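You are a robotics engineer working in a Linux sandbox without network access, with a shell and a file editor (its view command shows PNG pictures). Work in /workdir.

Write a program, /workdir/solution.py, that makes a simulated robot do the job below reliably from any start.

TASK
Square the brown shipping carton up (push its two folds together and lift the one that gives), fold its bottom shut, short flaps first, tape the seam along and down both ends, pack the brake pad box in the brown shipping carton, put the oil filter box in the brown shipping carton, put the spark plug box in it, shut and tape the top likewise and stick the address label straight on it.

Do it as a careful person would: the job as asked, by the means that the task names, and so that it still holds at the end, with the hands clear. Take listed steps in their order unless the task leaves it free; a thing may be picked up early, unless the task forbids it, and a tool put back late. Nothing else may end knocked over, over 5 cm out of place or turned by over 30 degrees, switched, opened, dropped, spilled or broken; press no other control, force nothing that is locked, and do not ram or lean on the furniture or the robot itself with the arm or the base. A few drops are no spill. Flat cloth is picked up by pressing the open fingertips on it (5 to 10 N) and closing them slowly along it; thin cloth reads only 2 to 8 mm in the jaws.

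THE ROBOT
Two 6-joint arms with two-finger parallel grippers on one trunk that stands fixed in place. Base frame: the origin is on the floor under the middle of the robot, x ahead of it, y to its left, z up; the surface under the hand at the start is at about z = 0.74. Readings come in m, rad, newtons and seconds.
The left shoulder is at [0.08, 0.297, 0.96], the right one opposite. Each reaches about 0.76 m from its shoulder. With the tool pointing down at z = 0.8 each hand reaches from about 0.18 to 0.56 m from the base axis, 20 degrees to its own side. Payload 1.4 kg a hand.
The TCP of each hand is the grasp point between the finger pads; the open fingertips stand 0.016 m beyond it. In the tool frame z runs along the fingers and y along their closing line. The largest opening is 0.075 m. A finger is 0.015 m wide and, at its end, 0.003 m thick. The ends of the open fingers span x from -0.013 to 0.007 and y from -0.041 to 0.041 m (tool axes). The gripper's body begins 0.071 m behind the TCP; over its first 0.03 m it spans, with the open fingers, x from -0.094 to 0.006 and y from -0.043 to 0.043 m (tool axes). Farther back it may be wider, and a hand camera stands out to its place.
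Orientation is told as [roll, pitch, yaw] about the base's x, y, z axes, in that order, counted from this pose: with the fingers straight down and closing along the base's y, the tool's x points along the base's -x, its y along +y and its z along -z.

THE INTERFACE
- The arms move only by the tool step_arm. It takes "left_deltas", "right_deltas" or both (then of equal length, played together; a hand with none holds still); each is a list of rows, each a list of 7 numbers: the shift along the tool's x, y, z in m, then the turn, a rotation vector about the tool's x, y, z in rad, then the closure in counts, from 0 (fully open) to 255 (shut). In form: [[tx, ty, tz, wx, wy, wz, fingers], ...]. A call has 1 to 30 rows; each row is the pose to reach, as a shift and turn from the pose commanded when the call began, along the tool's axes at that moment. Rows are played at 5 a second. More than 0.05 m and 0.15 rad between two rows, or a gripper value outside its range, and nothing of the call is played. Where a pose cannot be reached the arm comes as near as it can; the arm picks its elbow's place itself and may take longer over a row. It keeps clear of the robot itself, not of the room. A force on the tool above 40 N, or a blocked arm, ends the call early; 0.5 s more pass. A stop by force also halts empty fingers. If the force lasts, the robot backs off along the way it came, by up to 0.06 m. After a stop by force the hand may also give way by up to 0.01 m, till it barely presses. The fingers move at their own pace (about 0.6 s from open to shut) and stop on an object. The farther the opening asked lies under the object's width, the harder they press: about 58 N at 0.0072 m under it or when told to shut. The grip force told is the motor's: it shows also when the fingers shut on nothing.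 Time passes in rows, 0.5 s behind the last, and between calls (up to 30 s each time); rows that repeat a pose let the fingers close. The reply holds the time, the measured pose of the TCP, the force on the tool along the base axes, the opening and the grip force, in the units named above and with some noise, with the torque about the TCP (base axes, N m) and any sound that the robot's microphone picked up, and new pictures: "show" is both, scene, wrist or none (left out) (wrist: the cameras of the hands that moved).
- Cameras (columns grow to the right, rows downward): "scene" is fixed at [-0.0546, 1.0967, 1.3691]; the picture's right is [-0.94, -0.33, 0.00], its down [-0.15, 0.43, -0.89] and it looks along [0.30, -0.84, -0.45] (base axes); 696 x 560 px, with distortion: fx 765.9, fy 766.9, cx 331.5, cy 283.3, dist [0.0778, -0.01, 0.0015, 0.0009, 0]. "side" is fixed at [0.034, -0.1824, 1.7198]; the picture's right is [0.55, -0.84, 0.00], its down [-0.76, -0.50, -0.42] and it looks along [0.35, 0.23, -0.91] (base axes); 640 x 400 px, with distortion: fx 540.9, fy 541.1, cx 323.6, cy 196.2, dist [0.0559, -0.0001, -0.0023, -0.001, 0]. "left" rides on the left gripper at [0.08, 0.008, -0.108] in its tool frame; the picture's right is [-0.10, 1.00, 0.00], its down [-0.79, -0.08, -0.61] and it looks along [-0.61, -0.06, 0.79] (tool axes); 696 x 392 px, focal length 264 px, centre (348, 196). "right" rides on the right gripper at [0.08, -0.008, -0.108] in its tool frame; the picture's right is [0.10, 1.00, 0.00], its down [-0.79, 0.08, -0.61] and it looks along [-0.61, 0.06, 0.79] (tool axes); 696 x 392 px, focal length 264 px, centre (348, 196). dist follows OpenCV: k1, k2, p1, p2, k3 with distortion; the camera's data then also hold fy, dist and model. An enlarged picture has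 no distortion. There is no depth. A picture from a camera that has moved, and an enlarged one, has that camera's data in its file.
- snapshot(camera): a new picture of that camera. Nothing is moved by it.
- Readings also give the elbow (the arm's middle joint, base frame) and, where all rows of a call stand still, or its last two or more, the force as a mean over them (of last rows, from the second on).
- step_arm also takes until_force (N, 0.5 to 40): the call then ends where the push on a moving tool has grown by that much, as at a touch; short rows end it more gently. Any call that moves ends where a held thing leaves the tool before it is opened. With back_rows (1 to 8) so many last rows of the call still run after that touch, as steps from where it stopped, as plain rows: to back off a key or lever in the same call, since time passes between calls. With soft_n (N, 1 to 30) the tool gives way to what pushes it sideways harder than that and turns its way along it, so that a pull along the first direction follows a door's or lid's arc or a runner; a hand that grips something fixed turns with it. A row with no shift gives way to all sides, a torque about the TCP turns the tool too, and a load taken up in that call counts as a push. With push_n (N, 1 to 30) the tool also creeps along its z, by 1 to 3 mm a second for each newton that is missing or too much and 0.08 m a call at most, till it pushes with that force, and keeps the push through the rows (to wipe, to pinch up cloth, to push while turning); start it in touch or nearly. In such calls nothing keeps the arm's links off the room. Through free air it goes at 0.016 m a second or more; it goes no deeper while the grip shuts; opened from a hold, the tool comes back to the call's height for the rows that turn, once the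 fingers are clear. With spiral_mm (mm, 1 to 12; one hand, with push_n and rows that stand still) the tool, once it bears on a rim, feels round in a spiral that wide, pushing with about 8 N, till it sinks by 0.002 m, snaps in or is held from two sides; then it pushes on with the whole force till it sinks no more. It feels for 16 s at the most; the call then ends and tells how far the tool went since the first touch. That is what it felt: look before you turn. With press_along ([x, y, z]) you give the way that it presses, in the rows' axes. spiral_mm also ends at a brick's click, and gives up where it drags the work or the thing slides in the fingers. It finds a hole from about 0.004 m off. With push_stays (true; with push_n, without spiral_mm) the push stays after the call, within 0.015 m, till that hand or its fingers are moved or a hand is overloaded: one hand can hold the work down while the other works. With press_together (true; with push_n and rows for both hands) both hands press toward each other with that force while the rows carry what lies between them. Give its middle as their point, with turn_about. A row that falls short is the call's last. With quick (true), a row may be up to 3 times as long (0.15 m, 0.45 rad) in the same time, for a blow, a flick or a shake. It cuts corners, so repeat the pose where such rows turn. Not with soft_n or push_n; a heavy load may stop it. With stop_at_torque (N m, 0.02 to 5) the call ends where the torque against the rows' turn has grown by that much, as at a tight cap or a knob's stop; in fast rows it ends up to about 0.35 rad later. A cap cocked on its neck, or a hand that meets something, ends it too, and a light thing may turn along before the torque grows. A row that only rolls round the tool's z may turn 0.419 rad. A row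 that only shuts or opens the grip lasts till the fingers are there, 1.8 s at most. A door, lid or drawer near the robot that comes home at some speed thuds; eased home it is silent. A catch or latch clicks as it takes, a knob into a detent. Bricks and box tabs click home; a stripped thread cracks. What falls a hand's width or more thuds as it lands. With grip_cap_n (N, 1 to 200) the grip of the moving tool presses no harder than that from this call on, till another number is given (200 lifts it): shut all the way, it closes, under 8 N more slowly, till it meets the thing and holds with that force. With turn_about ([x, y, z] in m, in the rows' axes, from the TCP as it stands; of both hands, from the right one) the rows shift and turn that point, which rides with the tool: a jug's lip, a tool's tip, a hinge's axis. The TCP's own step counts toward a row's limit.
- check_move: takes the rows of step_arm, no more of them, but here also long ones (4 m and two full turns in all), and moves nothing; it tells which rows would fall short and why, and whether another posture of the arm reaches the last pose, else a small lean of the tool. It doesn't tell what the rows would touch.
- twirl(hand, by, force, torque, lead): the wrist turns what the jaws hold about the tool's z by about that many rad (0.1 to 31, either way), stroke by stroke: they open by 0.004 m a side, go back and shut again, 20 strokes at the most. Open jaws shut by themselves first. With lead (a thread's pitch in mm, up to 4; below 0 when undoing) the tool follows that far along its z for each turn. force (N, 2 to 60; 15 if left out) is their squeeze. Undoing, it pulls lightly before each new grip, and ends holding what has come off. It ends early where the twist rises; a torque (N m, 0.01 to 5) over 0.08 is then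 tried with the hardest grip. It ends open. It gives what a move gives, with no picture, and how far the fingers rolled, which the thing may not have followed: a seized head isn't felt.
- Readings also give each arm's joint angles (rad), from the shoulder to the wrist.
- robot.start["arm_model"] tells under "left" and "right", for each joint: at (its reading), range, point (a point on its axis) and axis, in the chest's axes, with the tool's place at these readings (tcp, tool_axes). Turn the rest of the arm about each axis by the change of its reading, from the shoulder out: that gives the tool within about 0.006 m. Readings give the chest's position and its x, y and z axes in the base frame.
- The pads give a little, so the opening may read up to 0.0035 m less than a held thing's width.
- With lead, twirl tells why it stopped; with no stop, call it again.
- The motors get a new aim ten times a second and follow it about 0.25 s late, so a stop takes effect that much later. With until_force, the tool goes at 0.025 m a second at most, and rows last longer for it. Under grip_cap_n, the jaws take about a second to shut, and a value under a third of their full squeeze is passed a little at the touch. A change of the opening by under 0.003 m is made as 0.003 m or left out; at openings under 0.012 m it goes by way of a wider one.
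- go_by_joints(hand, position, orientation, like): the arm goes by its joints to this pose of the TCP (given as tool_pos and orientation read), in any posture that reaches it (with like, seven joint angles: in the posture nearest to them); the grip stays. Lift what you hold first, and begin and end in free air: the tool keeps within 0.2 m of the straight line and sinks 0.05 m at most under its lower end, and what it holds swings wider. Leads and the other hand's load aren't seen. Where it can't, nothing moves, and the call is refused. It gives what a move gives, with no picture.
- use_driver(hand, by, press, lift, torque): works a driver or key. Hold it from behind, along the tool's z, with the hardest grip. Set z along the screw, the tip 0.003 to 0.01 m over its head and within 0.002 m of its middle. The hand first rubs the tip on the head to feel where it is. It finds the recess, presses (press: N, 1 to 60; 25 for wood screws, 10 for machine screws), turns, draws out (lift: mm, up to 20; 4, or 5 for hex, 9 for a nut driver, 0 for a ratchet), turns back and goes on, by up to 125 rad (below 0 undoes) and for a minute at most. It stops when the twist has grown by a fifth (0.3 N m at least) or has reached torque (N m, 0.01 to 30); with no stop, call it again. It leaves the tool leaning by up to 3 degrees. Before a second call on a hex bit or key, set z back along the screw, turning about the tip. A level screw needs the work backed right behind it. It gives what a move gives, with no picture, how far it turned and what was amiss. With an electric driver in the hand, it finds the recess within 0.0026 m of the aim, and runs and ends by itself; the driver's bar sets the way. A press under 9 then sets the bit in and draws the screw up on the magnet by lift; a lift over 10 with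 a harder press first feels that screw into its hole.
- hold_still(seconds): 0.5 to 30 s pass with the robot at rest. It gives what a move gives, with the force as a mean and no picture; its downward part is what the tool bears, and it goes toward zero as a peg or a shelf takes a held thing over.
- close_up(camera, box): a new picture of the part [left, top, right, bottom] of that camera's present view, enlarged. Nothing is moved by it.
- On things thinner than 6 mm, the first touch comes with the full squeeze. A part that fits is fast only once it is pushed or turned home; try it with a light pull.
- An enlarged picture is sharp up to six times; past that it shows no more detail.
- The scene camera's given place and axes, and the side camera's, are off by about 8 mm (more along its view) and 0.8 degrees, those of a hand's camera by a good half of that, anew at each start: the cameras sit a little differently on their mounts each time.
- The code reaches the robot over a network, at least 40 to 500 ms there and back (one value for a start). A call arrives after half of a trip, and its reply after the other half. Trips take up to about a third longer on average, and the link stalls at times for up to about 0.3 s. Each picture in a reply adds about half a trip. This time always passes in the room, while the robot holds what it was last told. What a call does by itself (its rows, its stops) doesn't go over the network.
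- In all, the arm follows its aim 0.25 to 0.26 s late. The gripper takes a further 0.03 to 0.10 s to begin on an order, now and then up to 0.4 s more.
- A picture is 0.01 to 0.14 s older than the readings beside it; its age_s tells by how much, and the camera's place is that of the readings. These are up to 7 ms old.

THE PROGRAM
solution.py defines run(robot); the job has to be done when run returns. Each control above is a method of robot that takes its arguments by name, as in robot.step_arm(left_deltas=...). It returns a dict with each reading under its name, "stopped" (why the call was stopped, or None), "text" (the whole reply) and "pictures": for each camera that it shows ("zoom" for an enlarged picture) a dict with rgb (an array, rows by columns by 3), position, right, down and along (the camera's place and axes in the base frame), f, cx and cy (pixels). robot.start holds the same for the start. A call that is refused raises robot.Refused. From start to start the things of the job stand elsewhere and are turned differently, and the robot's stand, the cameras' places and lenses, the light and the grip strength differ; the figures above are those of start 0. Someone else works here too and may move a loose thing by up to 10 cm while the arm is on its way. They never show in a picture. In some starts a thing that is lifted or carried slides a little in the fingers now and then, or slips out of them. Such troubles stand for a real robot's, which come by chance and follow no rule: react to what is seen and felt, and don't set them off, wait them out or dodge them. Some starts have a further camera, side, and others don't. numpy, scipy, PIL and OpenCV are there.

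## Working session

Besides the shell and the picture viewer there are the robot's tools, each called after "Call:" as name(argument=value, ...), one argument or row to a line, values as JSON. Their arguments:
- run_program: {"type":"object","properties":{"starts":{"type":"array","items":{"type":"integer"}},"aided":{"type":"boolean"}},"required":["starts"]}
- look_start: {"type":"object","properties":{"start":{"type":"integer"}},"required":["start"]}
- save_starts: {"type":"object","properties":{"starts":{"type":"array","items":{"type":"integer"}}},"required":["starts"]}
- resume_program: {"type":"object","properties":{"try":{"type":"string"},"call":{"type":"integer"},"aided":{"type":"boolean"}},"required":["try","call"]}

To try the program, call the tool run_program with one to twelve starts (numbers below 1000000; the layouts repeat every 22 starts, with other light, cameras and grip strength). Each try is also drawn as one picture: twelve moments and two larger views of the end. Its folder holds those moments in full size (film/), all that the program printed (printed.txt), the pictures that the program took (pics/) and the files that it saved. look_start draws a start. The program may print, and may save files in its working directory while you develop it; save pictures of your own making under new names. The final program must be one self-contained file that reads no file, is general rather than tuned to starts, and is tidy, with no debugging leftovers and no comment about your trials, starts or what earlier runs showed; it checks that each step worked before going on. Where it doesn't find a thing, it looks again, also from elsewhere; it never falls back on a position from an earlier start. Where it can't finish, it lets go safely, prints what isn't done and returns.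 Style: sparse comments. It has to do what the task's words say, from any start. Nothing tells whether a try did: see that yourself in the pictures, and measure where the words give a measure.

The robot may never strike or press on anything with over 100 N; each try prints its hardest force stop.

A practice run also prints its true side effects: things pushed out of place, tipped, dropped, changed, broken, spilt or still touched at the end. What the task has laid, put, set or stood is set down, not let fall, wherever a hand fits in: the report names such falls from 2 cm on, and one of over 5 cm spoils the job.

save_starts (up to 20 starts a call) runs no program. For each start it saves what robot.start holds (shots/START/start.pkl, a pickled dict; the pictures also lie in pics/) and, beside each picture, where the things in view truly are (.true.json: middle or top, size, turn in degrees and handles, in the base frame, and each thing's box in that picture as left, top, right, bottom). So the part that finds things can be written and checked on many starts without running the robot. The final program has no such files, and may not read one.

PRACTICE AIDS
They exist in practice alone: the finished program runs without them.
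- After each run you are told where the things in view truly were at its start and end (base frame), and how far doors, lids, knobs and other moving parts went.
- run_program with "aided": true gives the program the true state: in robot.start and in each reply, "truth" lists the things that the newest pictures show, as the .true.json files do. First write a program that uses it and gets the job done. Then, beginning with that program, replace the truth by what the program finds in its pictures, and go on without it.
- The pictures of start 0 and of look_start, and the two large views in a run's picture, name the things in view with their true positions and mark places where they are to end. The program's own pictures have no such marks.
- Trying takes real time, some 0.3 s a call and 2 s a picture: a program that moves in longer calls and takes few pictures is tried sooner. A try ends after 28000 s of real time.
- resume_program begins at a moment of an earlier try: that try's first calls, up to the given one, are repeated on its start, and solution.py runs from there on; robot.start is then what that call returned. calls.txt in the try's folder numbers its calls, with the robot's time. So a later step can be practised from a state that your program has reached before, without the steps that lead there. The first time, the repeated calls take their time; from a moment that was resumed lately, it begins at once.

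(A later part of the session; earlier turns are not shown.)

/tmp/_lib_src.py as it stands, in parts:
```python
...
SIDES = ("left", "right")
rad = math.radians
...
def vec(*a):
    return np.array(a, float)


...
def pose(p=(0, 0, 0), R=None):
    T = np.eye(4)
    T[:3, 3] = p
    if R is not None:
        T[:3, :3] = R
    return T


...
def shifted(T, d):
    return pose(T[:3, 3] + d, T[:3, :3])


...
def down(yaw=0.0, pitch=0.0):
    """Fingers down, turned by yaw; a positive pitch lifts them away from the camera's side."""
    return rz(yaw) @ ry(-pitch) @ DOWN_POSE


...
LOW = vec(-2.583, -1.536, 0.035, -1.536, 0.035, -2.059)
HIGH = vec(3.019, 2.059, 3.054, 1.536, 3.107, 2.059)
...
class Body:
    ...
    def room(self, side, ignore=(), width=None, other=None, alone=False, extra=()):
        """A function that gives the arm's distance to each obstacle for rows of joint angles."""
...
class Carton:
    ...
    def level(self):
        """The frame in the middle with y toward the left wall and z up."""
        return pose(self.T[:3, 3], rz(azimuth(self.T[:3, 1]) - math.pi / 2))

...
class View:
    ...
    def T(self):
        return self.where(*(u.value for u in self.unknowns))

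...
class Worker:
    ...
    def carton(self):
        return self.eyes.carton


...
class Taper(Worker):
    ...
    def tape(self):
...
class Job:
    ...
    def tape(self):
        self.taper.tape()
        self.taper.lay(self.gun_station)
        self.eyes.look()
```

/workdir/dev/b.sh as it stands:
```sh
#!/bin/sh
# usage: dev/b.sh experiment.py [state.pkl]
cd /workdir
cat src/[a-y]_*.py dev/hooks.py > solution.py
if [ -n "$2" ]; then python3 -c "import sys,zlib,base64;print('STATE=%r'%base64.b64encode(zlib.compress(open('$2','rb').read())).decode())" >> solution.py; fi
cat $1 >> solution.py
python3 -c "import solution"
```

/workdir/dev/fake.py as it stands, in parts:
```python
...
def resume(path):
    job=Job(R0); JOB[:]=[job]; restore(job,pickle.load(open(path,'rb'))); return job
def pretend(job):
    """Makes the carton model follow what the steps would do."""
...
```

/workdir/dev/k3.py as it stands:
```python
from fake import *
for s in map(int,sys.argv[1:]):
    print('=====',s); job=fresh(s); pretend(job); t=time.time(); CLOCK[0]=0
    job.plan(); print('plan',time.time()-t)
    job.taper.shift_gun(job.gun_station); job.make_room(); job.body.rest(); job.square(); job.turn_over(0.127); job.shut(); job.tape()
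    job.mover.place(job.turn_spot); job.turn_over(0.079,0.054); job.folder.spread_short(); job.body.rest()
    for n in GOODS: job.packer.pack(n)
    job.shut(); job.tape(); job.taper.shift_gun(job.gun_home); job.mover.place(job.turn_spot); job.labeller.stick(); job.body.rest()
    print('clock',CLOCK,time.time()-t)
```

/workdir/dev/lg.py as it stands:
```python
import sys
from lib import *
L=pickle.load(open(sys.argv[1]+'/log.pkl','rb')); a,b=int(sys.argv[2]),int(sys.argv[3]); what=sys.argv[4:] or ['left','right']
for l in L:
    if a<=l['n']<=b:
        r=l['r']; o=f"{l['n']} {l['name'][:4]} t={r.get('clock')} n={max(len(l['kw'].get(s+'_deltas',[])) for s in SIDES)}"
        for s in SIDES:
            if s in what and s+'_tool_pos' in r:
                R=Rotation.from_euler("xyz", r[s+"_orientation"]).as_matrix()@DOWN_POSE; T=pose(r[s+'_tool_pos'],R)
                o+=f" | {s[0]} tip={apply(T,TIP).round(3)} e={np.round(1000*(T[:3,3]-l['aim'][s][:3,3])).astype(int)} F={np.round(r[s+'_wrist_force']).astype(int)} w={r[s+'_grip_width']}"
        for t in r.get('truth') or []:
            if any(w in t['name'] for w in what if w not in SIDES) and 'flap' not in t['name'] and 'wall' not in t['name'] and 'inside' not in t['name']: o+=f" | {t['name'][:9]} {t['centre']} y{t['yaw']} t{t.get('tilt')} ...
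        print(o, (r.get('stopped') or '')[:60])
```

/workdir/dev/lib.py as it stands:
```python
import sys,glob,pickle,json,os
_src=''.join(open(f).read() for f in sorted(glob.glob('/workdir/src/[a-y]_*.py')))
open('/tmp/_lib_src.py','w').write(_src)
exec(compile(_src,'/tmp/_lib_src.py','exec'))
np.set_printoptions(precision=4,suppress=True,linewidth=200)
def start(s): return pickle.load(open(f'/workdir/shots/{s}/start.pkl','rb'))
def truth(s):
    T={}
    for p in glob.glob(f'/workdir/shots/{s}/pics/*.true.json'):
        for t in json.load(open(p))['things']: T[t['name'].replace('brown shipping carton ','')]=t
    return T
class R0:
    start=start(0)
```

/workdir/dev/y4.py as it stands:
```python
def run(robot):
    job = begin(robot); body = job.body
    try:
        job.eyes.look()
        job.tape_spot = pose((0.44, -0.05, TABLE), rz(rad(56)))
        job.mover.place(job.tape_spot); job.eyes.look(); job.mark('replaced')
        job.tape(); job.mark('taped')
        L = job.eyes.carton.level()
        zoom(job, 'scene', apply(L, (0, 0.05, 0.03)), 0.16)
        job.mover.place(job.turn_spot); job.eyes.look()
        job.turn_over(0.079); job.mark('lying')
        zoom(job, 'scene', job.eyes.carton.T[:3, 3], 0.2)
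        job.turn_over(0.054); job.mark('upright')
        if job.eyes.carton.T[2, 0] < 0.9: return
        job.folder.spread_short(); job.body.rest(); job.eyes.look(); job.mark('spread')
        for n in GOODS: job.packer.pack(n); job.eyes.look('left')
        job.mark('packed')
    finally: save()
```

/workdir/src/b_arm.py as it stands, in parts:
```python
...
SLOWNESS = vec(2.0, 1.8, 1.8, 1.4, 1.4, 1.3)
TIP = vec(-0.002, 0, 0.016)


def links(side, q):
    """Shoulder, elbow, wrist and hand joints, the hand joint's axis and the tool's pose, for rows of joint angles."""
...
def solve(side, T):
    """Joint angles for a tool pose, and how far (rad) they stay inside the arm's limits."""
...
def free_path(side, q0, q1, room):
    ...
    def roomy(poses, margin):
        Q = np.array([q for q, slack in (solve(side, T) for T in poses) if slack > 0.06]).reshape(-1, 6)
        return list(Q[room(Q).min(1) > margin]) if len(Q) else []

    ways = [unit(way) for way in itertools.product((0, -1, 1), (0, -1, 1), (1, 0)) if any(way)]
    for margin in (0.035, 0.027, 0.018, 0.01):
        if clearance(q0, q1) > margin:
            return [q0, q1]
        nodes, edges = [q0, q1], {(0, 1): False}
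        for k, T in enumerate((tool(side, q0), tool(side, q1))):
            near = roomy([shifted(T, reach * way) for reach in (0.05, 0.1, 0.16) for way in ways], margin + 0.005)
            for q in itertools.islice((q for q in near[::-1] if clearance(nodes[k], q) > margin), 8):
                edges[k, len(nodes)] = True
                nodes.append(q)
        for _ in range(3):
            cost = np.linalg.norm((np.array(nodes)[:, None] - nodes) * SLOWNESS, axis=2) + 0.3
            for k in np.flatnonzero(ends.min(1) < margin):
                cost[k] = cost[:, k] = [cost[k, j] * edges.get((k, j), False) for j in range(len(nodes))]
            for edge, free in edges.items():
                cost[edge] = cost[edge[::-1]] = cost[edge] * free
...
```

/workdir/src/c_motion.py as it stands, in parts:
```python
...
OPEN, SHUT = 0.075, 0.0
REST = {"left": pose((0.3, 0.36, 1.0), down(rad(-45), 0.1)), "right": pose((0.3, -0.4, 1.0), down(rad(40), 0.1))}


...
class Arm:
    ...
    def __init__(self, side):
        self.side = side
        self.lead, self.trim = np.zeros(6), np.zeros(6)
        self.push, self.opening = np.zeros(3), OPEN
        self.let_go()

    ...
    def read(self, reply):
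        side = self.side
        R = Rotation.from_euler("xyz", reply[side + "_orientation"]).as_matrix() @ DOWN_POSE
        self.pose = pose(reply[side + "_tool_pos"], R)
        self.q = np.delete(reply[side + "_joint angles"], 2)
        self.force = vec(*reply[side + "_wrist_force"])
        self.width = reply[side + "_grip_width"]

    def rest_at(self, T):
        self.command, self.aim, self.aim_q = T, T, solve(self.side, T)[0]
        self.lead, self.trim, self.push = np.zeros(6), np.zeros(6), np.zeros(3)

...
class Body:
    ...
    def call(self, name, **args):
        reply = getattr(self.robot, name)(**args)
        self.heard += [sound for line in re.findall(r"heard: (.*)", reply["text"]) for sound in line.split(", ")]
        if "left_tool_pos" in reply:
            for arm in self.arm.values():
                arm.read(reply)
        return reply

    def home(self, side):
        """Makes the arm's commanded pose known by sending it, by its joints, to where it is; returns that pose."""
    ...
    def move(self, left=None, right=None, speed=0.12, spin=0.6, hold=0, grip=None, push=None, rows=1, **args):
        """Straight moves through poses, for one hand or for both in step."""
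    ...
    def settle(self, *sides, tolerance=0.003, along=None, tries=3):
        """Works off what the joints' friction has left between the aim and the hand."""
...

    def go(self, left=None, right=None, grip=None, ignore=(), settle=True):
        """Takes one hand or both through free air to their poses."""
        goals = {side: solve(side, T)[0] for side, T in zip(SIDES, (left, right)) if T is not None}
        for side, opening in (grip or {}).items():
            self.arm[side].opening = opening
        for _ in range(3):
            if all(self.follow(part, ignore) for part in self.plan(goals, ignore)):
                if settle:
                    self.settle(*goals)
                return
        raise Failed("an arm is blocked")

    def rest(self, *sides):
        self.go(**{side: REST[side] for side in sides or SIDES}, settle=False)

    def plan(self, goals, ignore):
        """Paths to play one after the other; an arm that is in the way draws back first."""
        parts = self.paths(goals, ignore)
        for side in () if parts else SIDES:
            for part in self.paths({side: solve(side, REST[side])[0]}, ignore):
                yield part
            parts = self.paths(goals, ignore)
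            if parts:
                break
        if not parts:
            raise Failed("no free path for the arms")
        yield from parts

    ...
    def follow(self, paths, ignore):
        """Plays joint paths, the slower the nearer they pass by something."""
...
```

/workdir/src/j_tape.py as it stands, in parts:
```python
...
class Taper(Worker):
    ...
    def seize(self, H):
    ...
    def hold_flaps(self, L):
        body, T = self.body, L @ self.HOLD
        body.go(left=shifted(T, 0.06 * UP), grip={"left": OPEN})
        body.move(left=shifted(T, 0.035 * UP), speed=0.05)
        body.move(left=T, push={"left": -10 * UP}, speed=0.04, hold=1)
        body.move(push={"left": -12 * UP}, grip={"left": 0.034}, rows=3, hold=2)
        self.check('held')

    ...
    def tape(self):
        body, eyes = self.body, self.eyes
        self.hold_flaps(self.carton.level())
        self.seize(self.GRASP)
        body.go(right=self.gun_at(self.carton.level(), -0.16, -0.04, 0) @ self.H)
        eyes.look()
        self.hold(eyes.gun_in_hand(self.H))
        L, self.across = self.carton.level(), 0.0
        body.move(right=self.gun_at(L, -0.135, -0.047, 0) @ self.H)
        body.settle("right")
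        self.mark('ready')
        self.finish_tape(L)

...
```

Call:
resume_program(
  try="runs/045_start13",
  call=166,
  aided=true,
)

```text
start 13: the program crashed; ended at 421 s after 59 calls; force stops 0; side effects: order back bottom is still touched; order gun is still touched; picture: runs/046_start13/film.png
truly, at the start (base frame, m): brown shipping carton middle [0.36, -0.004, 0.742], turned -79.0 degrees; brake pad box middle [0.609, 0.14, 0.754], turned 154.0 degrees; brown shipping carton inside top [0.316, -0.013, 0.818], turned -79.0 degrees; oil filter box middle [0.461, 0.182, 0.761], turned 164.0 degrees; spark plug box middle [0.383, 0.281, 0.752], turned 52.0 degrees; address label middle [0.421, -0.406, 0.815], turned -84.0 degrees; brown shipping carton back bottom flap middle [0.3, -0.168, 0.751], turned to 0.0 degrees (shut 90.0, open 0.0); brown shipping carton back wall middle [0.387, -0.152, 0.751], turned to 178.0 degrees (shut 90.0, open 0.0); brown shipping carton right bottom flap middle [0.31, -0.197, 0.744], turned to -0.0 degrees (shut 90.0, open 0.0); brown shipping carton right wall middle [0.393, -0.181, 0.744], turned to 2.0 degrees (shut 90.0, open 0.0); brown shipping carton front bottom flap middle [0.272, -0.021, 0.742], turned to 0.0 degrees (shut 90.0, open 0.0); brown shipping carton left bottom flap middle [0.271, 0.009, 0.748], turned to 0.0 degrees (shut 90.0, open 0.0); brown shipping carton left wall middle [0.354, 0.025, 0.748], turned to 2.0 degrees (shut 90.0, open 0.0); brown shipping carton back top flap middle [0.475, -0.135, 0.751], turned to 0.0 degrees (shut 90.0, open 0.0); brown shipping carton left top flap middle [0.437, 0.041, 0.748], turned to 0.0 degrees (shut 90.0, open 0.0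); brown shipping carton right top flap middle [0.477, -0.165, 0.744], turned to -0.0 degrees (shut 90.0, open 0.0)
truly, at the end (base frame, m): brown shipping carton middle [0.249, 0.19, 0.866], turned -60.0 degrees; brake pad box middle [0.484, 0.371, 0.754], turned -91.0 degrees; brown shipping carton inside top [0.316, 0.229, 0.911], turned -60.0 degrees; oil filter box middle [0.339, 0.377, 0.761], turned -98.0 degrees; spark plug box middle [0.542, 0.223, 0.752], turned -57.0 degrees; address label middle [0.421, -0.406, 0.815], turned -84.0 degrees; red tape gun middle [0.324, 0.005, 1.032], turned -86.0 degrees; brown shipping carton right wall middle [0.371, 0.133, 0.866], turned to 87.4 degrees (shut 90.0, open 0.0); brown shipping carton right top flap middle [0.37, 0.133, 0.782], turned to 0.0 degrees (shut 90.0, open 0.0); brown shipping carton right bottom flap middle [0.353, 0.167, 0.913], turned to 89.7 degrees (shut 90.0, open 0.0); brown shipping carton front bottom flap middle [0.275, 0.205, 0.94], turned to 52.5 degrees (shut 90.0, open 0.0); brown shipping carton back wall middle [0.385, 0.261, 0.866], turned to 92.6 degrees (shut 90.0, open 0.0); brown shipping carton back bottom flap middle [0.359, 0.246, 0.941], turned to 52.3 degrees (shut 90.0, open 0.0); brown shipping carton back top flap middle [0.385, 0.261, 0.778], turned to 0.7 degrees (shut 90.0, open 0.0); brown shipping carton front top flap middle [0.249, 0.19, 0.778], turned to -0.3 degrees (shut 90.0, open 0.0); brown shipping carton left bottom flap middle [0.282, 0.285, 0.913], turned to 89.8 degrees (shut 90.0, open 0.0)
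truly, parts that move: brown shipping carton back bottom flap turns from 90 (shut) to 0 (open) degrees: 0 at the start, 0 to 90.3 on the way, 52.3 at the end; brown shipping carton back wall turns from 90 (shut) to 0 (open) degrees: 178 at the start, 90.6 to 178 on the way, 92.6 at the end; brown shipping carton right bottom flap turns from 90 (shut) to 0 (open) degrees: -0 at the start, -0 to 90.2 on the way, 89.7 at the end; brown shipping carton right wall turns from 90 (shut) to 0 (open) degrees: 2 at the start, 2 to 89.4 on the way, 87.4 at the end; brown shipping carton front bottom flap turns from 90 (shut) to 0 (open) degrees: 0 at the start, 0 to 90.3 on the way, 52.5 at the end; brown shipping carton left bottom flap turns from 90 (shut) to 0 (open) degrees: 0 at the start, 0 to 90.1 on the way, 89.8 at the end; brown shipping carton left wall turns from 90 (shut) to 0 (open) degrees: 2 at the start, 2 to 89.4 on the way, 87.4 at the end; brown shipping carton back top flap turns from 90 (shut) to 0 (open) degrees: 0 at the start, 0 to 5.5 on the way, 0.7 at the end
5 2 2] FR=[-2 -9 -7]
#217 0.096 0.012 read=[  -4 -146  -28] true=[  -4 -149  -28]: th=87 fb=53 bb=50 lb=90 rb=90 c=[310 227 867] yaw=29 turn=89 tilt=-1 FL=[5 2 3] FR=[ -1 -10  -6]
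anchor -2.2246666362079015 [-0.5065 -0.6037 -0.6157]
MARK anchored 222 t 406.9
  msg 224 right hand out of reach, approached as far as the arm can: row 29 (row 29: the arm would meet the other arm; short by 0.007 m and 0.017 rad)
Traceback (most recent call last):
  File "solution.py", line 1736, in run
    job.tape(); job.mark('taped')
    ~~~~~~~~^^
  File "solution.py", line 1585, in tape
    self.taper.tape()
    ~~~~~~~~~~~~~~~^^
  File "solution.py", line 1328, in tape
    self.finish_tape(L)
    ~~~~~~~~~~~~~~~~^^^
  File "solution.py", line 1339, in finish_tape
    self.roll(L, self.FAR_END + self.CUT)
    ~~~~~~~~~^^^^^^^^^^^^^^^^^^^^^^^^^^^^
  File "solution.py", line 1295, in roll
    body.move(right=self.gun_at(L, along, height, tilt, self.across) @ self.H, push=push, speed=0.04, hold=1, rows=2)
    ~~~~~~~~~^^^^^^^^^^^^^^^^^^^^^^^^^^^^^^^^^^^^^^^^^^^^^^^^^^^^^^^^^^^^^^^^^^^^^^^^^^^^^^^^^^^^^^^^^^^^^^^^^^^^^^^^
  File "solution.py", line 501, in move
    return self.play({side: a[1:] for side, a in aims.items()}, hold, push, **args)
           ~~~~~~~~~^^^^^^^^^^^^^^^^^^^^^^^^^^^^^^^^^^^^^^^^^^^^^^^^^^^^^^^^^^^^^^^
  File "solution.py", line 475, in play
    self.arm[side].command = self.arm[side].pose if reply["stopped"] else self.home(side)
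                                                                          ~~~~~~~~~^^^^^^
  File "solution.py", line 415, in home
    self.call("go_by_joints", hand=side, position=T[:3, 3].tolist(), orientation=angles.tolist(),
    ~~~~~~~~~^^^^^^^^^^^^^^^^^^^^^^^^^^^^^^^^^^^^^^^^^^^^^^^^^^^^^^^^^^^^^^^^^^^^^^^^^^^^^^^^^^^^
  File "solution.py", line 1602, in call
    r = _call(self, name, **kw)
  File "solution.py", line 403, in call
    reply = getattr(self.robot, name)(**args)
Refused: it found no way there; nothing moved
```

```bash
cd /workdir; head -42 runs/046_start13/printed.txt | sed 's/ lb=90 rb=90//; s/ turn=90 tilt=-\?0//' | cut -c1-200; cd dev; python3 lg.py ../runs/046_start13 181 198 right gun | cut -c1-220
```

```text
{'left': ((34, 25), 0.992), 'right': ((34, 68), np.float64(0.7925550995430497))}
#171 pinched le=[ 5 -4  4] re=[-6  3  1]: th=87 fb=51 bb=51 c=[440 -28 867] yaw=44 FL=[ 1  0 -1] FR=[ 0 -2 -1]
#173 carried -0.000 le=[ 0  1 -5] re=[0 1 2]: th=87 fb=51 bb=51 c=[440 -37 878] yaw=50 turn=91 tilt=-2 FL=[-8  9 -2] FR=[-2 -2  0]
#174 carried 0.001 le=[ 0  1 -4] re=[2 1 3]: th=87 fb=51 bb=51 c=[441 -49 879] yaw=57 turn=91 tilt=-2 FL=[-6  8 -2] FR=[-4  0  0]
#175 carried 0.001 le=[1 1 1] re=[2 0 4]: th=87 fb=51 bb=51 c=[442 -49 866] yaw=56 FL=[-5  5  4] FR=[ 4 -2  2]
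#177 released le=[ 2 -2  1] re=[6 0 6]: th=87 fb=51 bb=51 c=[442 -49 866] yaw=56 FL=[ 3 -2 -1] FR=[-9  2  0]
MARK replaced 178 t 307.4
#183 held le=[ 0 -5  7] re=[2 0 6]: th=88 fb=90 bt=6 bb=89 c=[447 -43 866] yaw=56 FL=[-2  1 19] FR=[-10   3   1]
width 0.0217
MARK ready 200 t 359.4
#201 -0.119 -0.047 read=[   0 -119  -49] true=[  -4 -123  -48]: th=87 fb=52 bb=51 c=[391 -19 866] yaw=22 FL=[ 0 -2  2] FR=[ 4  1 -4]
#202 -0.119 -0.047 read=[  -8 -114  -43] true=[  -9 -119  -44]: th=87 fb=52 bb=51 c=[373  25 866] yaw=23 FL=[-1  1  1] FR=[ 2  1 -4]
#203 -0.119 -0.02 read=[   6 -114  -13] true=[   3 -119  -13]: th=87 fb=52 bb=51 c=[372  26 866] yaw=23 FL=[-1  1  0] FR=[-5 -3 -8]
#204 -0.119 -0.002 read=[   7 -134    7] true=[   4 -138    7]: th=87 fb=52 bb=51 c=[372  27 866] yaw=23 FL=[-2 -1  0] FR=[ 0 -1 -8]
#205 -0.117 0.016 read=[   2 -149   18] true=[  -1 -153   19]: th=87 fb=52 bb=51 c=[372  27 866] yaw=23 FL=[-1 -1 -1] FR=[ 0 -1 -8]
#206 -0.1 0.015 read=[  -4 -137    6] true=[  -6 -141    7]: th=87 fb=52 bb=51 c=[372  27 866] yaw=23 FL=[ 0 -1  1] FR=[-3 -4 -8]
#207 -0.097 0.012 read=[ -22 -138  -22] true=[ -24 -141  -22]: th=87 fb=52 bb=51 c=[372  27 866] yaw=23 FL=[ 0 -1  1] FR=[-1 -1 -5]
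#208 -0.07 0.012 read=[ -22 -115  -40] true=[ -24 -119  -38]: th=87 fb=52 bb=51 c=[372  27 866] yaw=23 FL=[-1  0  1] FR=[-4 -4 -6]
#209 -0.04 0.012 read=[ -20 -115  -49] true=[ -20 -120  -49]: th=87 fb=52 bb=51 c=[370  53 866] yaw=27 FL=[0 0 1] FR=[-3 -5 -8]
#210 -0.01 0.012 read=[ -23 -121  -58] true=[ -25 -123  -58]: th=87 fb=52 bb=51 c=[363  82 866] yaw=28 FL=[1 0 1] FR=[-4 -5 -7]
#214 0.02 0.012 read=[  -9 -127  -44] true=[ -10 -129  -44]: th=87 fb=52 bb=50 c=[357 123 866] yaw=31 FL=[4 2 2] FR=[-3 -5 -6]
#215 0.05 0.012 read=[  -4 -136  -39] true=[  -4 -137  -39]: th=87 fb=52 bb=50 c=[341 168 866] yaw=31 FL=[4 3 4] FR=[-3 -7 -6]
#216 0.08 0.012 read=[  -1 -145  -34] true=[  -1 -148  -33]: th=87 fb=52 bb=50 c=[322 211 866] yaw=30 FL=[5 2 2] FR=[-2 -9 -7]
#217 0.096 0.012 read=[  -4 -146  -28] true=[  -4 -149  -28]: th=87 fb=53 bb=50 c=[310 227 867] yaw=29 turn=89 tilt=-1 FL=[5 2 3] FR=[ -1 -10  -6]
anchor -2.2246666362079015 [-0.5065 -0.6037 -0.6157]
MARK anchored 222 t 406.9
  msg 224 right hand out of reach, approached as far as the arm can: row 29 (row 29: the arm would meet the other arm; short by 0.007 m and 0.017 rad)
Traceback (most recent call last):
  File "solution.py", line 1736, in run
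    job.tape(); job.mark('taped')
    ~~~~~~~~^^
  File "solution.py", line 1585, in tape
    self.taper.tape()
    ~~~~~~~~~~~~~~~^^
  File "solution.py", line 1328, in tape
    self.finish_tape(L)
    ~~~~~~~~~~~~~~~~^^^
  File "solution.py", line 1339, in finish_tape
181 step t=315.9 n=3 | r tip=[ 0.554 -0.126  0.87 ] e=[2 0 6] F=[-10   4   0] w=0.0 
182 step t=317.9 n=6 | r tip=[ 0.554 -0.126  0.87 ] e=[2 0 6] F=[-9  3  1] w=0.0 
183 step t=319.6 n=5 | r tip=[ 0.554 -0.126  0.87 ] e=[2 0 6] F=[-10   3   1] w=0.0 
184 step t=324.1 n=18 | r tip=[ 0.554 -0.126  0.87 ] e=[2 0 6] F=[-10   3   1] w=0.0 
185 step t=328.9 n=19 | r tip=[ 0.3   -0.394  0.986] e=[-3  4  2] F=[4 0 2] w=0.0604 | red tape  [0.493, -0.617, 0.769] y26.0 t0 [[0.416, -0.673, 0.769]] 
186 step t=335.8 n=30 | r tip=[ 0.435 -0.66   0.825] e=[-13  -3  17] F=[-6  7 -1] w=0.0604 | red tape  [0.493, -0.617, 0.769] y26.0 t0 [[0.416, -0.673, 0.769]] 
187 step t=336.9 n=2 | r tip=[ 0.449 -0.657  0.81 ] e=[1 0 2] F=[-6  8  0] w=0.0604 | red tape  [0.493, -0.617, 0.769] y26.0 t0 [[0.416, -0.673, 0.769]] 
188 step t=338.4 n=4 | r tip=[ 0.448 -0.657  0.758] e=[0 1 2] F=[0 0 2] w=0.0604 | red tape  [0.493, -0.617, 0.769] y26.0 t0 [[0.416, -0.673, 0.769]] 
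189 step t=339.3 n=1 | r tip=[ 0.449 -0.658  0.752] e=[ 1 -1  4] F=[ 0 -1  1] w=0.0604 | red tape  [0.493, -0.617, 0.769] y26.0 t0 [[0.416, -0.673, 0.769]] 
190 step t=341.4 n=5 | r tip=[ 0.449 -0.658  0.75 ] e=[0 0 2] F=[-5  3  5] w=0.022 | red tape  [0.493, -0.618, 0.769] y26.0 t0 [[0.417, -0.674, 0.769]] 
191 step t=343.1 n=5 | r tip=[ 0.448 -0.655  0.773] e=[ 0  3 -5] F=[ 0 -1 -7] w=0.0217 | red tape  [0.492, -0.616, 0.789] y25.0 t1 [[0.415, -0.672, 0.789]] 
192 step t=350.0 n=30 | r tip=[ 0.62  -0.287  1.041] e=[   1 -146  -33] F=[ 9 -3 -3] w=0.0217 | red tape  [0.598, -0.307, 0.981] y153.0 t84 [[0.613, -0.309, 1.075]] 
193 step t=352.1 n=7 | r tip=[ 0.616 -0.135  1.064] e=[  0   5 -12] F=[ 8  1 -3] w=0.0217 | red tape  [0.616, -0.161, 1.004] y178.0 t89 [[0.604, -0.151, 1.097]] 
194 step t=353.3 n=2 | r tip=[ 0.617 -0.138  1.081] e=[0 2 5] F=[ 9  1 -1] w=0.0217 | red tape  [0.617, -0.162, 1.02] y68.0 t91 [[0.603, -0.153, 1.114]] 
195 step t=354.4 n=2 | r tip=[ 0.616 -0.141  1.074] e=[-1 -1 -2] F=[ 0  0 -2] w=0.0217 | red tape  [0.616, -0.165, 1.015] y124.0 t90 [[0.602, -0.157, 1.108]] 
196 snap t=None n=0 | red tape  [0.616, -0.165, 1.015] y125.0 t90 [[0.602, -0.157, 1.108]] 
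197 snap t=None n=0 | red tape  [0.615, -0.165, 1.014] y129.0 t90 [[0.602, -0.157, 1.108]] 
198 step t=357.2 n=7 | r tip=[ 0.473 -0.169  1.071] e=[-1  3  0] F=[ 4  0 -2] w=0.0217 | red tape  [0.458, -0.194, 1.012] y81.0 t90 [[0.452, -0.178, 1.106]] 
```

```bash
cd /workdir/dev; cat >> hooks.py <<'E'
_paths = Body.paths
def paths(self, goals, ignore):
    t = time.time(); r = _paths(self, goals, ignore)
    if not r:
        names = [n for n in self.boxes if not n.startswith(tuple(ignore))] + ['other arm']
        for s, q in goals.items():
            d = self.room(s, ignore)(np.array([self.arm[s].aim_q, q]))
            print(f"  no path {s} {time.time() - t:.1f}s start {names[d[0].argmin()]} {d[0].min():.3f} goal {names[d[1].argmin()]} {d[1].min():.3f} slack {min((q - LOW).min(), (HIGH - q).min()):.2f}")
    return r
Body.paths = paths
E
python3 k3.py 13 2>&1 | grep "no path"; cat > k6.py <<'E'
from fake import *
job=resume('/workdir/runs/046_start13/state_replaced.pkl'); pretend(job); job.tape()
E
python3 k6.py 2>&1 | tail
```

```text
  no path left 0.6s start platform 0.023 goal carton back bottom 0.023 slack 0.61
  no path right 0.6s start carton right 0.005 goal carton front bottom 0.023 slack 0.92
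  no path left 0.4s start left base 0.152 goal carton back bottom 0.023 slack 0.61
  no path right 0.4s start carton right 0.005 goal carton front bottom 0.023 slack 0.92
  no path left 0.0s start carton back bottom 0.032 goal other arm -0.013 slack 0.89
  no path left 0.0s start left base 0.142 goal other arm -0.013 slack 0.89
  no path left 0.0s start carton back top 0.060 goal carton left top -0.006 slack 0.77
  no path right 0.0s start right base 0.166 goal carton right top 0.008 slack 0.75
  no path left 0.4s start platform 0.023 goal carton front top 0.023 slack 0.83
  no path right 0.4s start carton right 0.004 goal carton back top 0.023 slack 0.70
  no path left 0.4s start left base 0.152 goal carton front top 0.023 slack 0.83
  no path right 0.4s start carton right 0.004 goal carton back top 0.023 slack 0.70
  no path right 0.1s start carton right 0.004 goal right base 0.151 slack 0.18
  no path left 0.4s start left base 0.152 goal carton front top 0.023 slack 0.83
  no path right 0.4s start carton right 0.004 goal carton back top 0.023 slack 0.70
    ~~~~~~~^^^^^^^^^^^^^^^^^^^^^^^^^^^^^^^^^^^^^^^^^^^^^^^^^^^^^
  File "/tmp/_lib_src.py", line 527, in go
    if all(self.follow(part, ignore) for part in self.plan(goals, ignore)):
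       ~~~^^^^^^^^^^^^^^^^^^^^^^^^^^^^^^^^^^^^^^^^^^^^^^^^^^^^^^^^^^^^^^^^
  File "/tmp/_lib_src.py", line 527, in <genexpr>
    if all(self.follow(part, ignore) for part in self.plan(goals, ignore)):
                                                 ~~~~~~~~~^^^^^^^^^^^^^^^
  File "/tmp/_lib_src.py", line 546, in plan
    raise Failed("no free path for the arms")
lib.Failed: no free path for the arms
```

```bash
cd /workdir; python3 - <<'E'
s=open('src/c_motion.py').read()
a=s.index("    def go(self"); b=s.index("    def rest(self")
s=s[:a]+'''    def go(self, left=None, right=None, grip=None, ignore=(), settle=True):
        """Takes one hand or both through free air to their poses; fingers shut before the way and open after it."""
        goals = {side: solve(side, T)[0] for side, T in zip(SIDES, (left, right)) if T is not None}
        shutting, opening = ({side: width for side, width in (grip or {}).items() if sign * (width - self.arm[side].opening) > 0} for sign in (-1, 1))
        if shutting:
            self.move(grip=shutting, hold=2)
        for part in self.plan(goals, ignore):
            self.follow(part, ignore)
        if opening:
            self.move(grip=opening, hold=2)
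        if settle:
            self.settle(*goals)

'''+s[b:]
s=s.replace('''        for side in () if parts else SIDES:
''','''        for side in () if parts else sorted((s for s in SIDES if not self.arm[s].push.any()), key=goals.__contains__):
''')
s=s.replace('''        self.call("go_by_joints", hand=side, position=T[:3, 3].tolist(), orientation=angles.tolist(),
                  like=np.insert(arm.q, 2, 0).tolist())
        return T
''','''        try:
            self.call("go_by_joints", hand=side, position=T[:3, 3].tolist(), orientation=angles.tolist(),
                      like=np.insert(arm.q, 2, 0).tolist())
            arm.known = True
        except self.robot.Refused:
            arm.known = False
        return T
''').replace('''        self.push, self.opening = np.zeros(3), OPEN
''','''        self.push, self.opening, self.known = np.zeros(3), OPEN, False
''').replace('''        if shutting:
            self.move(grip=shutting''','''        for side in goals:
            if not self.arm[side].known:
                self.arm[side].rest_at(self.home(side))
        if shutting:
            self.move(grip=shutting''')
open('src/c_motion.py','w').write(s)
s=open('src/b_arm.py').read()
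s=s.replace('''            near = roomy([shifted(T, reach * way) for reach in (0.05, 0.1, 0.16) for way in ways], margin + 0.005)
''','''            near = roomy([*links(side, nodes[k] + rng.normal(0, 0.2, (40, 6)))[-1],
                          *(shifted(T, reach * way) for reach in (0.05, 0.1, 0.16) for way in (*ways, -T[:3, 2]))], margin + 0.005)
''').replace("nodes, edges = [q0, q1], {(0, 1): False}","nodes, edges = [q0, q1, *roomy([REST[side]], margin)], {(0, 1): False}")
s=s.replace("TIP = vec(-0.002, 0, 0.016)\n","TIP = vec(-0.002, 0, 0.016)\nREST = {\"left\": pose((0.3, 0.36, 1.0), down(rad(-45), 0.1)), \"right\": pose((0.3, -0.4, 1.0), down(rad(40), 0.1))}\n")
open('src/b_arm.py','w').write(s)
s=open('src/c_motion.py').read()
s=s.replace('''REST = {"left": pose((0.3, 0.36, 1.0), down(rad(-45), 0.1)), "right": pose((0.3, -0.4, 1.0), down(rad(40), 0.1))}\n''','')
open('src/c_motion.py','w').write(s)
s=open('src/j_tape.py').read()
s=s.replace('''        self.hold_flaps(self.carton.level())
        self.seize(self.GRASP)
''','''        self.seize(self.GRASP)
        self.hold_flaps(self.carton.level())
''')
open('src/j_tape.py','w').write(s)
E
cd dev; python3 k3.py 13 2>&1 | grep "no path\|clock\|Failed"; python3 k6.py 2>&1 | tail; cd ..; sed -i '/job.tape_spot/d' dev/y4.py; sh dev/b.sh dev/y4.py runs/046_start13/state_replaced.pkl
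```

```text
clock [839.5999999999995] 8.873425006866455
    ~~~~~~~~~~~^^^
  File "/tmp/_lib_src.py", line 1322, in anchor
    body.go(left=shifted(L @ A, 0.03 * UP), grip={"left": SHUT})
    ~~~~~~~^^^^^^^^^^^^^^^^^^^^^^^^^^^^^^^^^^^^^^^^^^^^^^^^^^^^^
  File "/tmp/_lib_src.py", line 535, in go
    for part in self.plan(goals, ignore):
                ~~~~~~~~~^^^^^^^^^^^^^^^
  File "/tmp/_lib_src.py", line 555, in plan
    raise Failed("no free path for the arms")
lib.Failed: no free path for the arms
```

```bash
cd /workdir/dev; python3 k6.py 2>&1 | grep "no path\|anchor -\|anchor [0-9]"
```

```text
anchor -1.2933934976989667 [-0.6824 -0.394  -0.6157]
  no path left 0.0s start left base 0.159 goal other arm -0.023 slack 0.66
  no path left 0.0s start other arm 0.066 goal other arm -0.023 slack 0.66
```

```bash
cd /workdir/dev; sed -i "s/restore(job,pickle.load(open(path,'rb'))); return job/restore(job,pickle.load(open(path,'rb'))); job.eyes.gun_in_hand=lambda H:H; return job/" fake.py; python3 k6.py 2>&1 | tail -3
```

```text
width 0.0
anchor 0.998 [-0.8138 -0.4698 -0.342 ]
```

Call:
resume_program(
  try="runs/046_start13",
  call=178,
  aided=true,
)

```text
start 13: the program crashed; ended at 450 s after 75 calls; force stops 0; side effects: none; picture: runs/047_start13/film.png
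truly, at the start (base frame, m): brown shipping carton middle [0.36, -0.004, 0.742], turned -79.0 degrees; brake pad box middle [0.609, 0.14, 0.754], turned 154.0 degrees; brown shipping carton inside top [0.316, -0.013, 0.818], turned -79.0 degrees; oil filter box middle [0.461, 0.182, 0.761], turned 164.0 degrees; spark plug box middle [0.383, 0.281, 0.752], turned 52.0 degrees; address label middle [0.421, -0.406, 0.815], turned -84.0 degrees; brown shipping carton back bottom flap middle [0.3, -0.168, 0.751], turned to 0.0 degrees (shut 90.0, open 0.0); brown shipping carton back wall middle [0.387, -0.152, 0.751], turned to 178.0 degrees (shut 90.0, open 0.0); brown shipping carton right bottom flap middle [0.31, -0.197, 0.744], turned to -0.0 degrees (shut 90.0, open 0.0); brown shipping carton right wall middle [0.393, -0.181, 0.744], turned to 2.0 degrees (shut 90.0, open 0.0); brown shipping carton front bottom flap middle [0.272, -0.021, 0.742], turned to 0.0 degrees (shut 90.0, open 0.0); brown shipping carton left bottom flap middle [0.271, 0.009, 0.748], turned to 0.0 degrees (shut 90.0, open 0.0); brown shipping carton left wall middle [0.354, 0.025, 0.748], turned to 2.0 degrees (shut 90.0, open 0.0); brown shipping carton back top flap middle [0.475, -0.135, 0.751], turned to 0.0 degrees (shut 90.0, open 0.0); brown shipping carton left top flap middle [0.437, 0.041, 0.748], turned to 0.0 degrees (shut 90.0, open 0.0); brown shipping carton right top flap middle [0.477, -0.165, 0.744], turned to -0.0 degrees (shut 90.0, open 0.0)
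truly, at the end (base frame, m): brown shipping carton middle [0.298, -0.058, 0.866], turned -10.0 degrees; brake pad box middle [0.484, 0.371, 0.754], turned -91.0 degrees; brown shipping carton inside top [0.311, 0.018, 0.911], turned -10.0 degrees; oil filter box middle [0.34, 0.366, 0.761], turned -91.0 degrees; spark plug box middle [0.542, 0.223, 0.752], turned -57.0 degrees; address label middle [0.421, -0.406, 0.815], turned -84.0 degrees; red tape gun middle [0.495, -0.624, 0.769], turned 24.0 degrees; label feeder middle [0.447, -0.403, 0.777], turned -84.0 degrees; brown shipping carton back wall middle [0.33, 0.092, 0.866], turned to 92.6 degrees (shut 90.0, open 0.0); brown shipping carton back bottom flap middle [0.325, 0.062, 0.94], turned to 52.5 degrees (shut 90.0, open 0.0); brown shipping carton back top flap middle [0.33, 0.092, 0.778], turned to 0.2 degrees (shut 90.0, open 0.0); brown shipping carton left wall middle [0.208, 0.035, 0.866], turned to 87.4 degrees (shut 90.0, open 0.0); brown shipping carton right bottom flap middle [0.382, 0.007, 0.913], turned to 90.2 degrees (shut 90.0, open 0.0); brown shipping carton left top flap middle [0.208, 0.035, 0.782], turned to 0.0 degrees (shut 90.0, open 0.0); brown shipping carton right wall middle [0.419, 0.0, 0.866], turned to 87.4 degrees (shut 90.0, open 0.0); brown shipping carton front bottom flap middle [0.3, -0.046, 0.953], turned to 19.1 degrees (shut 90.0, open 0.0)
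truly, parts that move: brown shipping carton back bottom flap turns from 90 (shut) to 0 (open) degrees: 0 at the start, 0 to 89.9 on the way, 52.5 at the end; brown shipping carton back wall turns from 90 (shut) to 0 (open) degrees: 178 at the start, 87.6 to 178 on the way, 92.6 at the end; brown shipping carton right bottom flap turns from 90 (shut) to 0 (open) degrees: -0 at the start, -0 to 118.4 on the way, 90.2 at the end; brown shipping carton right wall turns from 90 (shut) to 0 (open) degrees: 2 at the start, 2 to 92.4 on the way, 87.4 at the end; brown shipping carton front bottom flap turns from 90 (shut) to 0 (open) degrees: 0 at the start, 0 to 50.9 on the way, 19.1 at the end; brown shipping carton left bottom flap turns from 90 (shut) to 0 (open) degrees: 0 at the start, 0 to 108.3 on the way, 90.1 at the end; brown shipping carton left wall turns from 90 (shut) to 0 (open) degrees: 2 at the start, 2 to 92.4 on the way, 87.4 at the end; brown shipping carton back top flap turns from 90 (shut) to 0 (open) degrees: 0 at the start, -6 to 2.5 on the way, 0.2 at the end
=93 c=[352   5 866] yaw=64 turn=90 tilt=0 FL=[5 3 3] FR=[0 0 0]
#225 0.096 0.012 read=[-19   8 -35] true=[-17  10 -35]: th=87 fb=40 bb=39 lb=90 rb=93 c=[346  12 866] yaw=64 turn=90 tilt=0 FL=[4 3 2] FR=[ 1  1 -1]
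anchor -0.17615568865283457 [-0.8138 -0.4698 -0.342 ]
MARK anchored 231 t 408.7
#232 0.105 0.012 read=[-30 -10  -8] true=[-30  -8  -9]: th=92 fb=22 bb=90 lb=90 rb=90 c=[340  28 867] yaw=62 turn=90 tilt=0 FL=[-1  1 18] FR=[ 1  2 -4]
#233 0.124 0.008 read=[-12   1  23] true=[-10   6  22]: th=92 fb=32 bb=90 lb=90 rb=90 c=[340  28 866] yaw=61 turn=90 tilt=0 FL=[ 1  1 17] FR=[3 3 0]
#234 0.121 -0.008 read=[-37 -24  12] true=[-34 -19  12]: th=92 fb=11 bb=90 lb=90 rb=90 c=[339  27 866] yaw=61 turn=90 tilt=-0 FL=[ 1 -1 18] FR=[ 3  6 -3]
#235 0.121 -0.028 read=[-51 -38  -8] true=[-50 -36  -6]: th=92 bb=90 lb=90 rb=103 c=[339  26 866] yaw=61 turn=90 tilt=-0 FL=[ 4 -1 17] FR=[ 2  1 -1]
#236 0.121 -0.047 read=[-49 -42 -26] true=[-47 -37 -25]: th=92 fb=4 bb=90 lb=90 rb=118 c=[339  26 866] yaw=61 turn=90 tilt=-0 FL=[ 4 -2 17] FR=[1 1 0]
#237 0.135 -0.047 read=[-30   1 -34] true=[-30   4 -34]: th=92 fb=17 bb=90 lb=90 rb=93 c=[339  26 866] yaw=61 turn=90 tilt=0 FL=[ 0  1 17] FR=[-1 -5 -5]
#238 0.16 -0.02 read=[-26  28   4] true=[-25  31   4]: th=92 fb=17 bb=90 lb=93 rb=90 c=[339  27 866] yaw=61 turn=90 tilt=0 FL=[-1  1 16] FR=[-1  0 -8]
#239 0.19 0.02 read=[-31  64  44] true=[-30  69  44]: th=92 fb=14 bb=90 lb=90 rb=90 c=[339  27 866] yaw=61 turn=90 tilt=0 FL=[ 1  0 16] FR=[ 0  1 -9]
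#240 0.21 0.04 read=[-37  83  68] true=[-35  88  68]: th=92 fb=9 bb=90 lb=90 rb=90 c=[339  27 866] yaw=61 turn=90 tilt=0 FL=[-1  0 17] FR=[ 0  1 -8]
MARK taped 252 t 449.8
{'left': ((34, 15), np.float64(-3.058906192641298)), 'right': ((34, 62), np.float64(-1.076548706219278))}
Traceback (most recent call last):
  File "solution.py", line 1756, in run
    job.mover.place(job.turn_spot); job.eyes.look()
    ~~~~~~~~~~~~~~~^^^^^^^^^^^^^^^
  File "solution.py", line 1047, in place
    if self.carry([air[:3], air[3:], [shifted(goal, -0.002 * UP)]]):
       ~~~~~~~~~~^^^^^^^^^^^^^^^^^^^^^^^^^^^^^^^^^^^^^^^^^^^^^^^^^^
  File "solution.py", line 992, in carry
    raise Failed("the hands cannot reach the carton's ends")
<run_path>.Failed: the hands cannot reach the carton's ends
```

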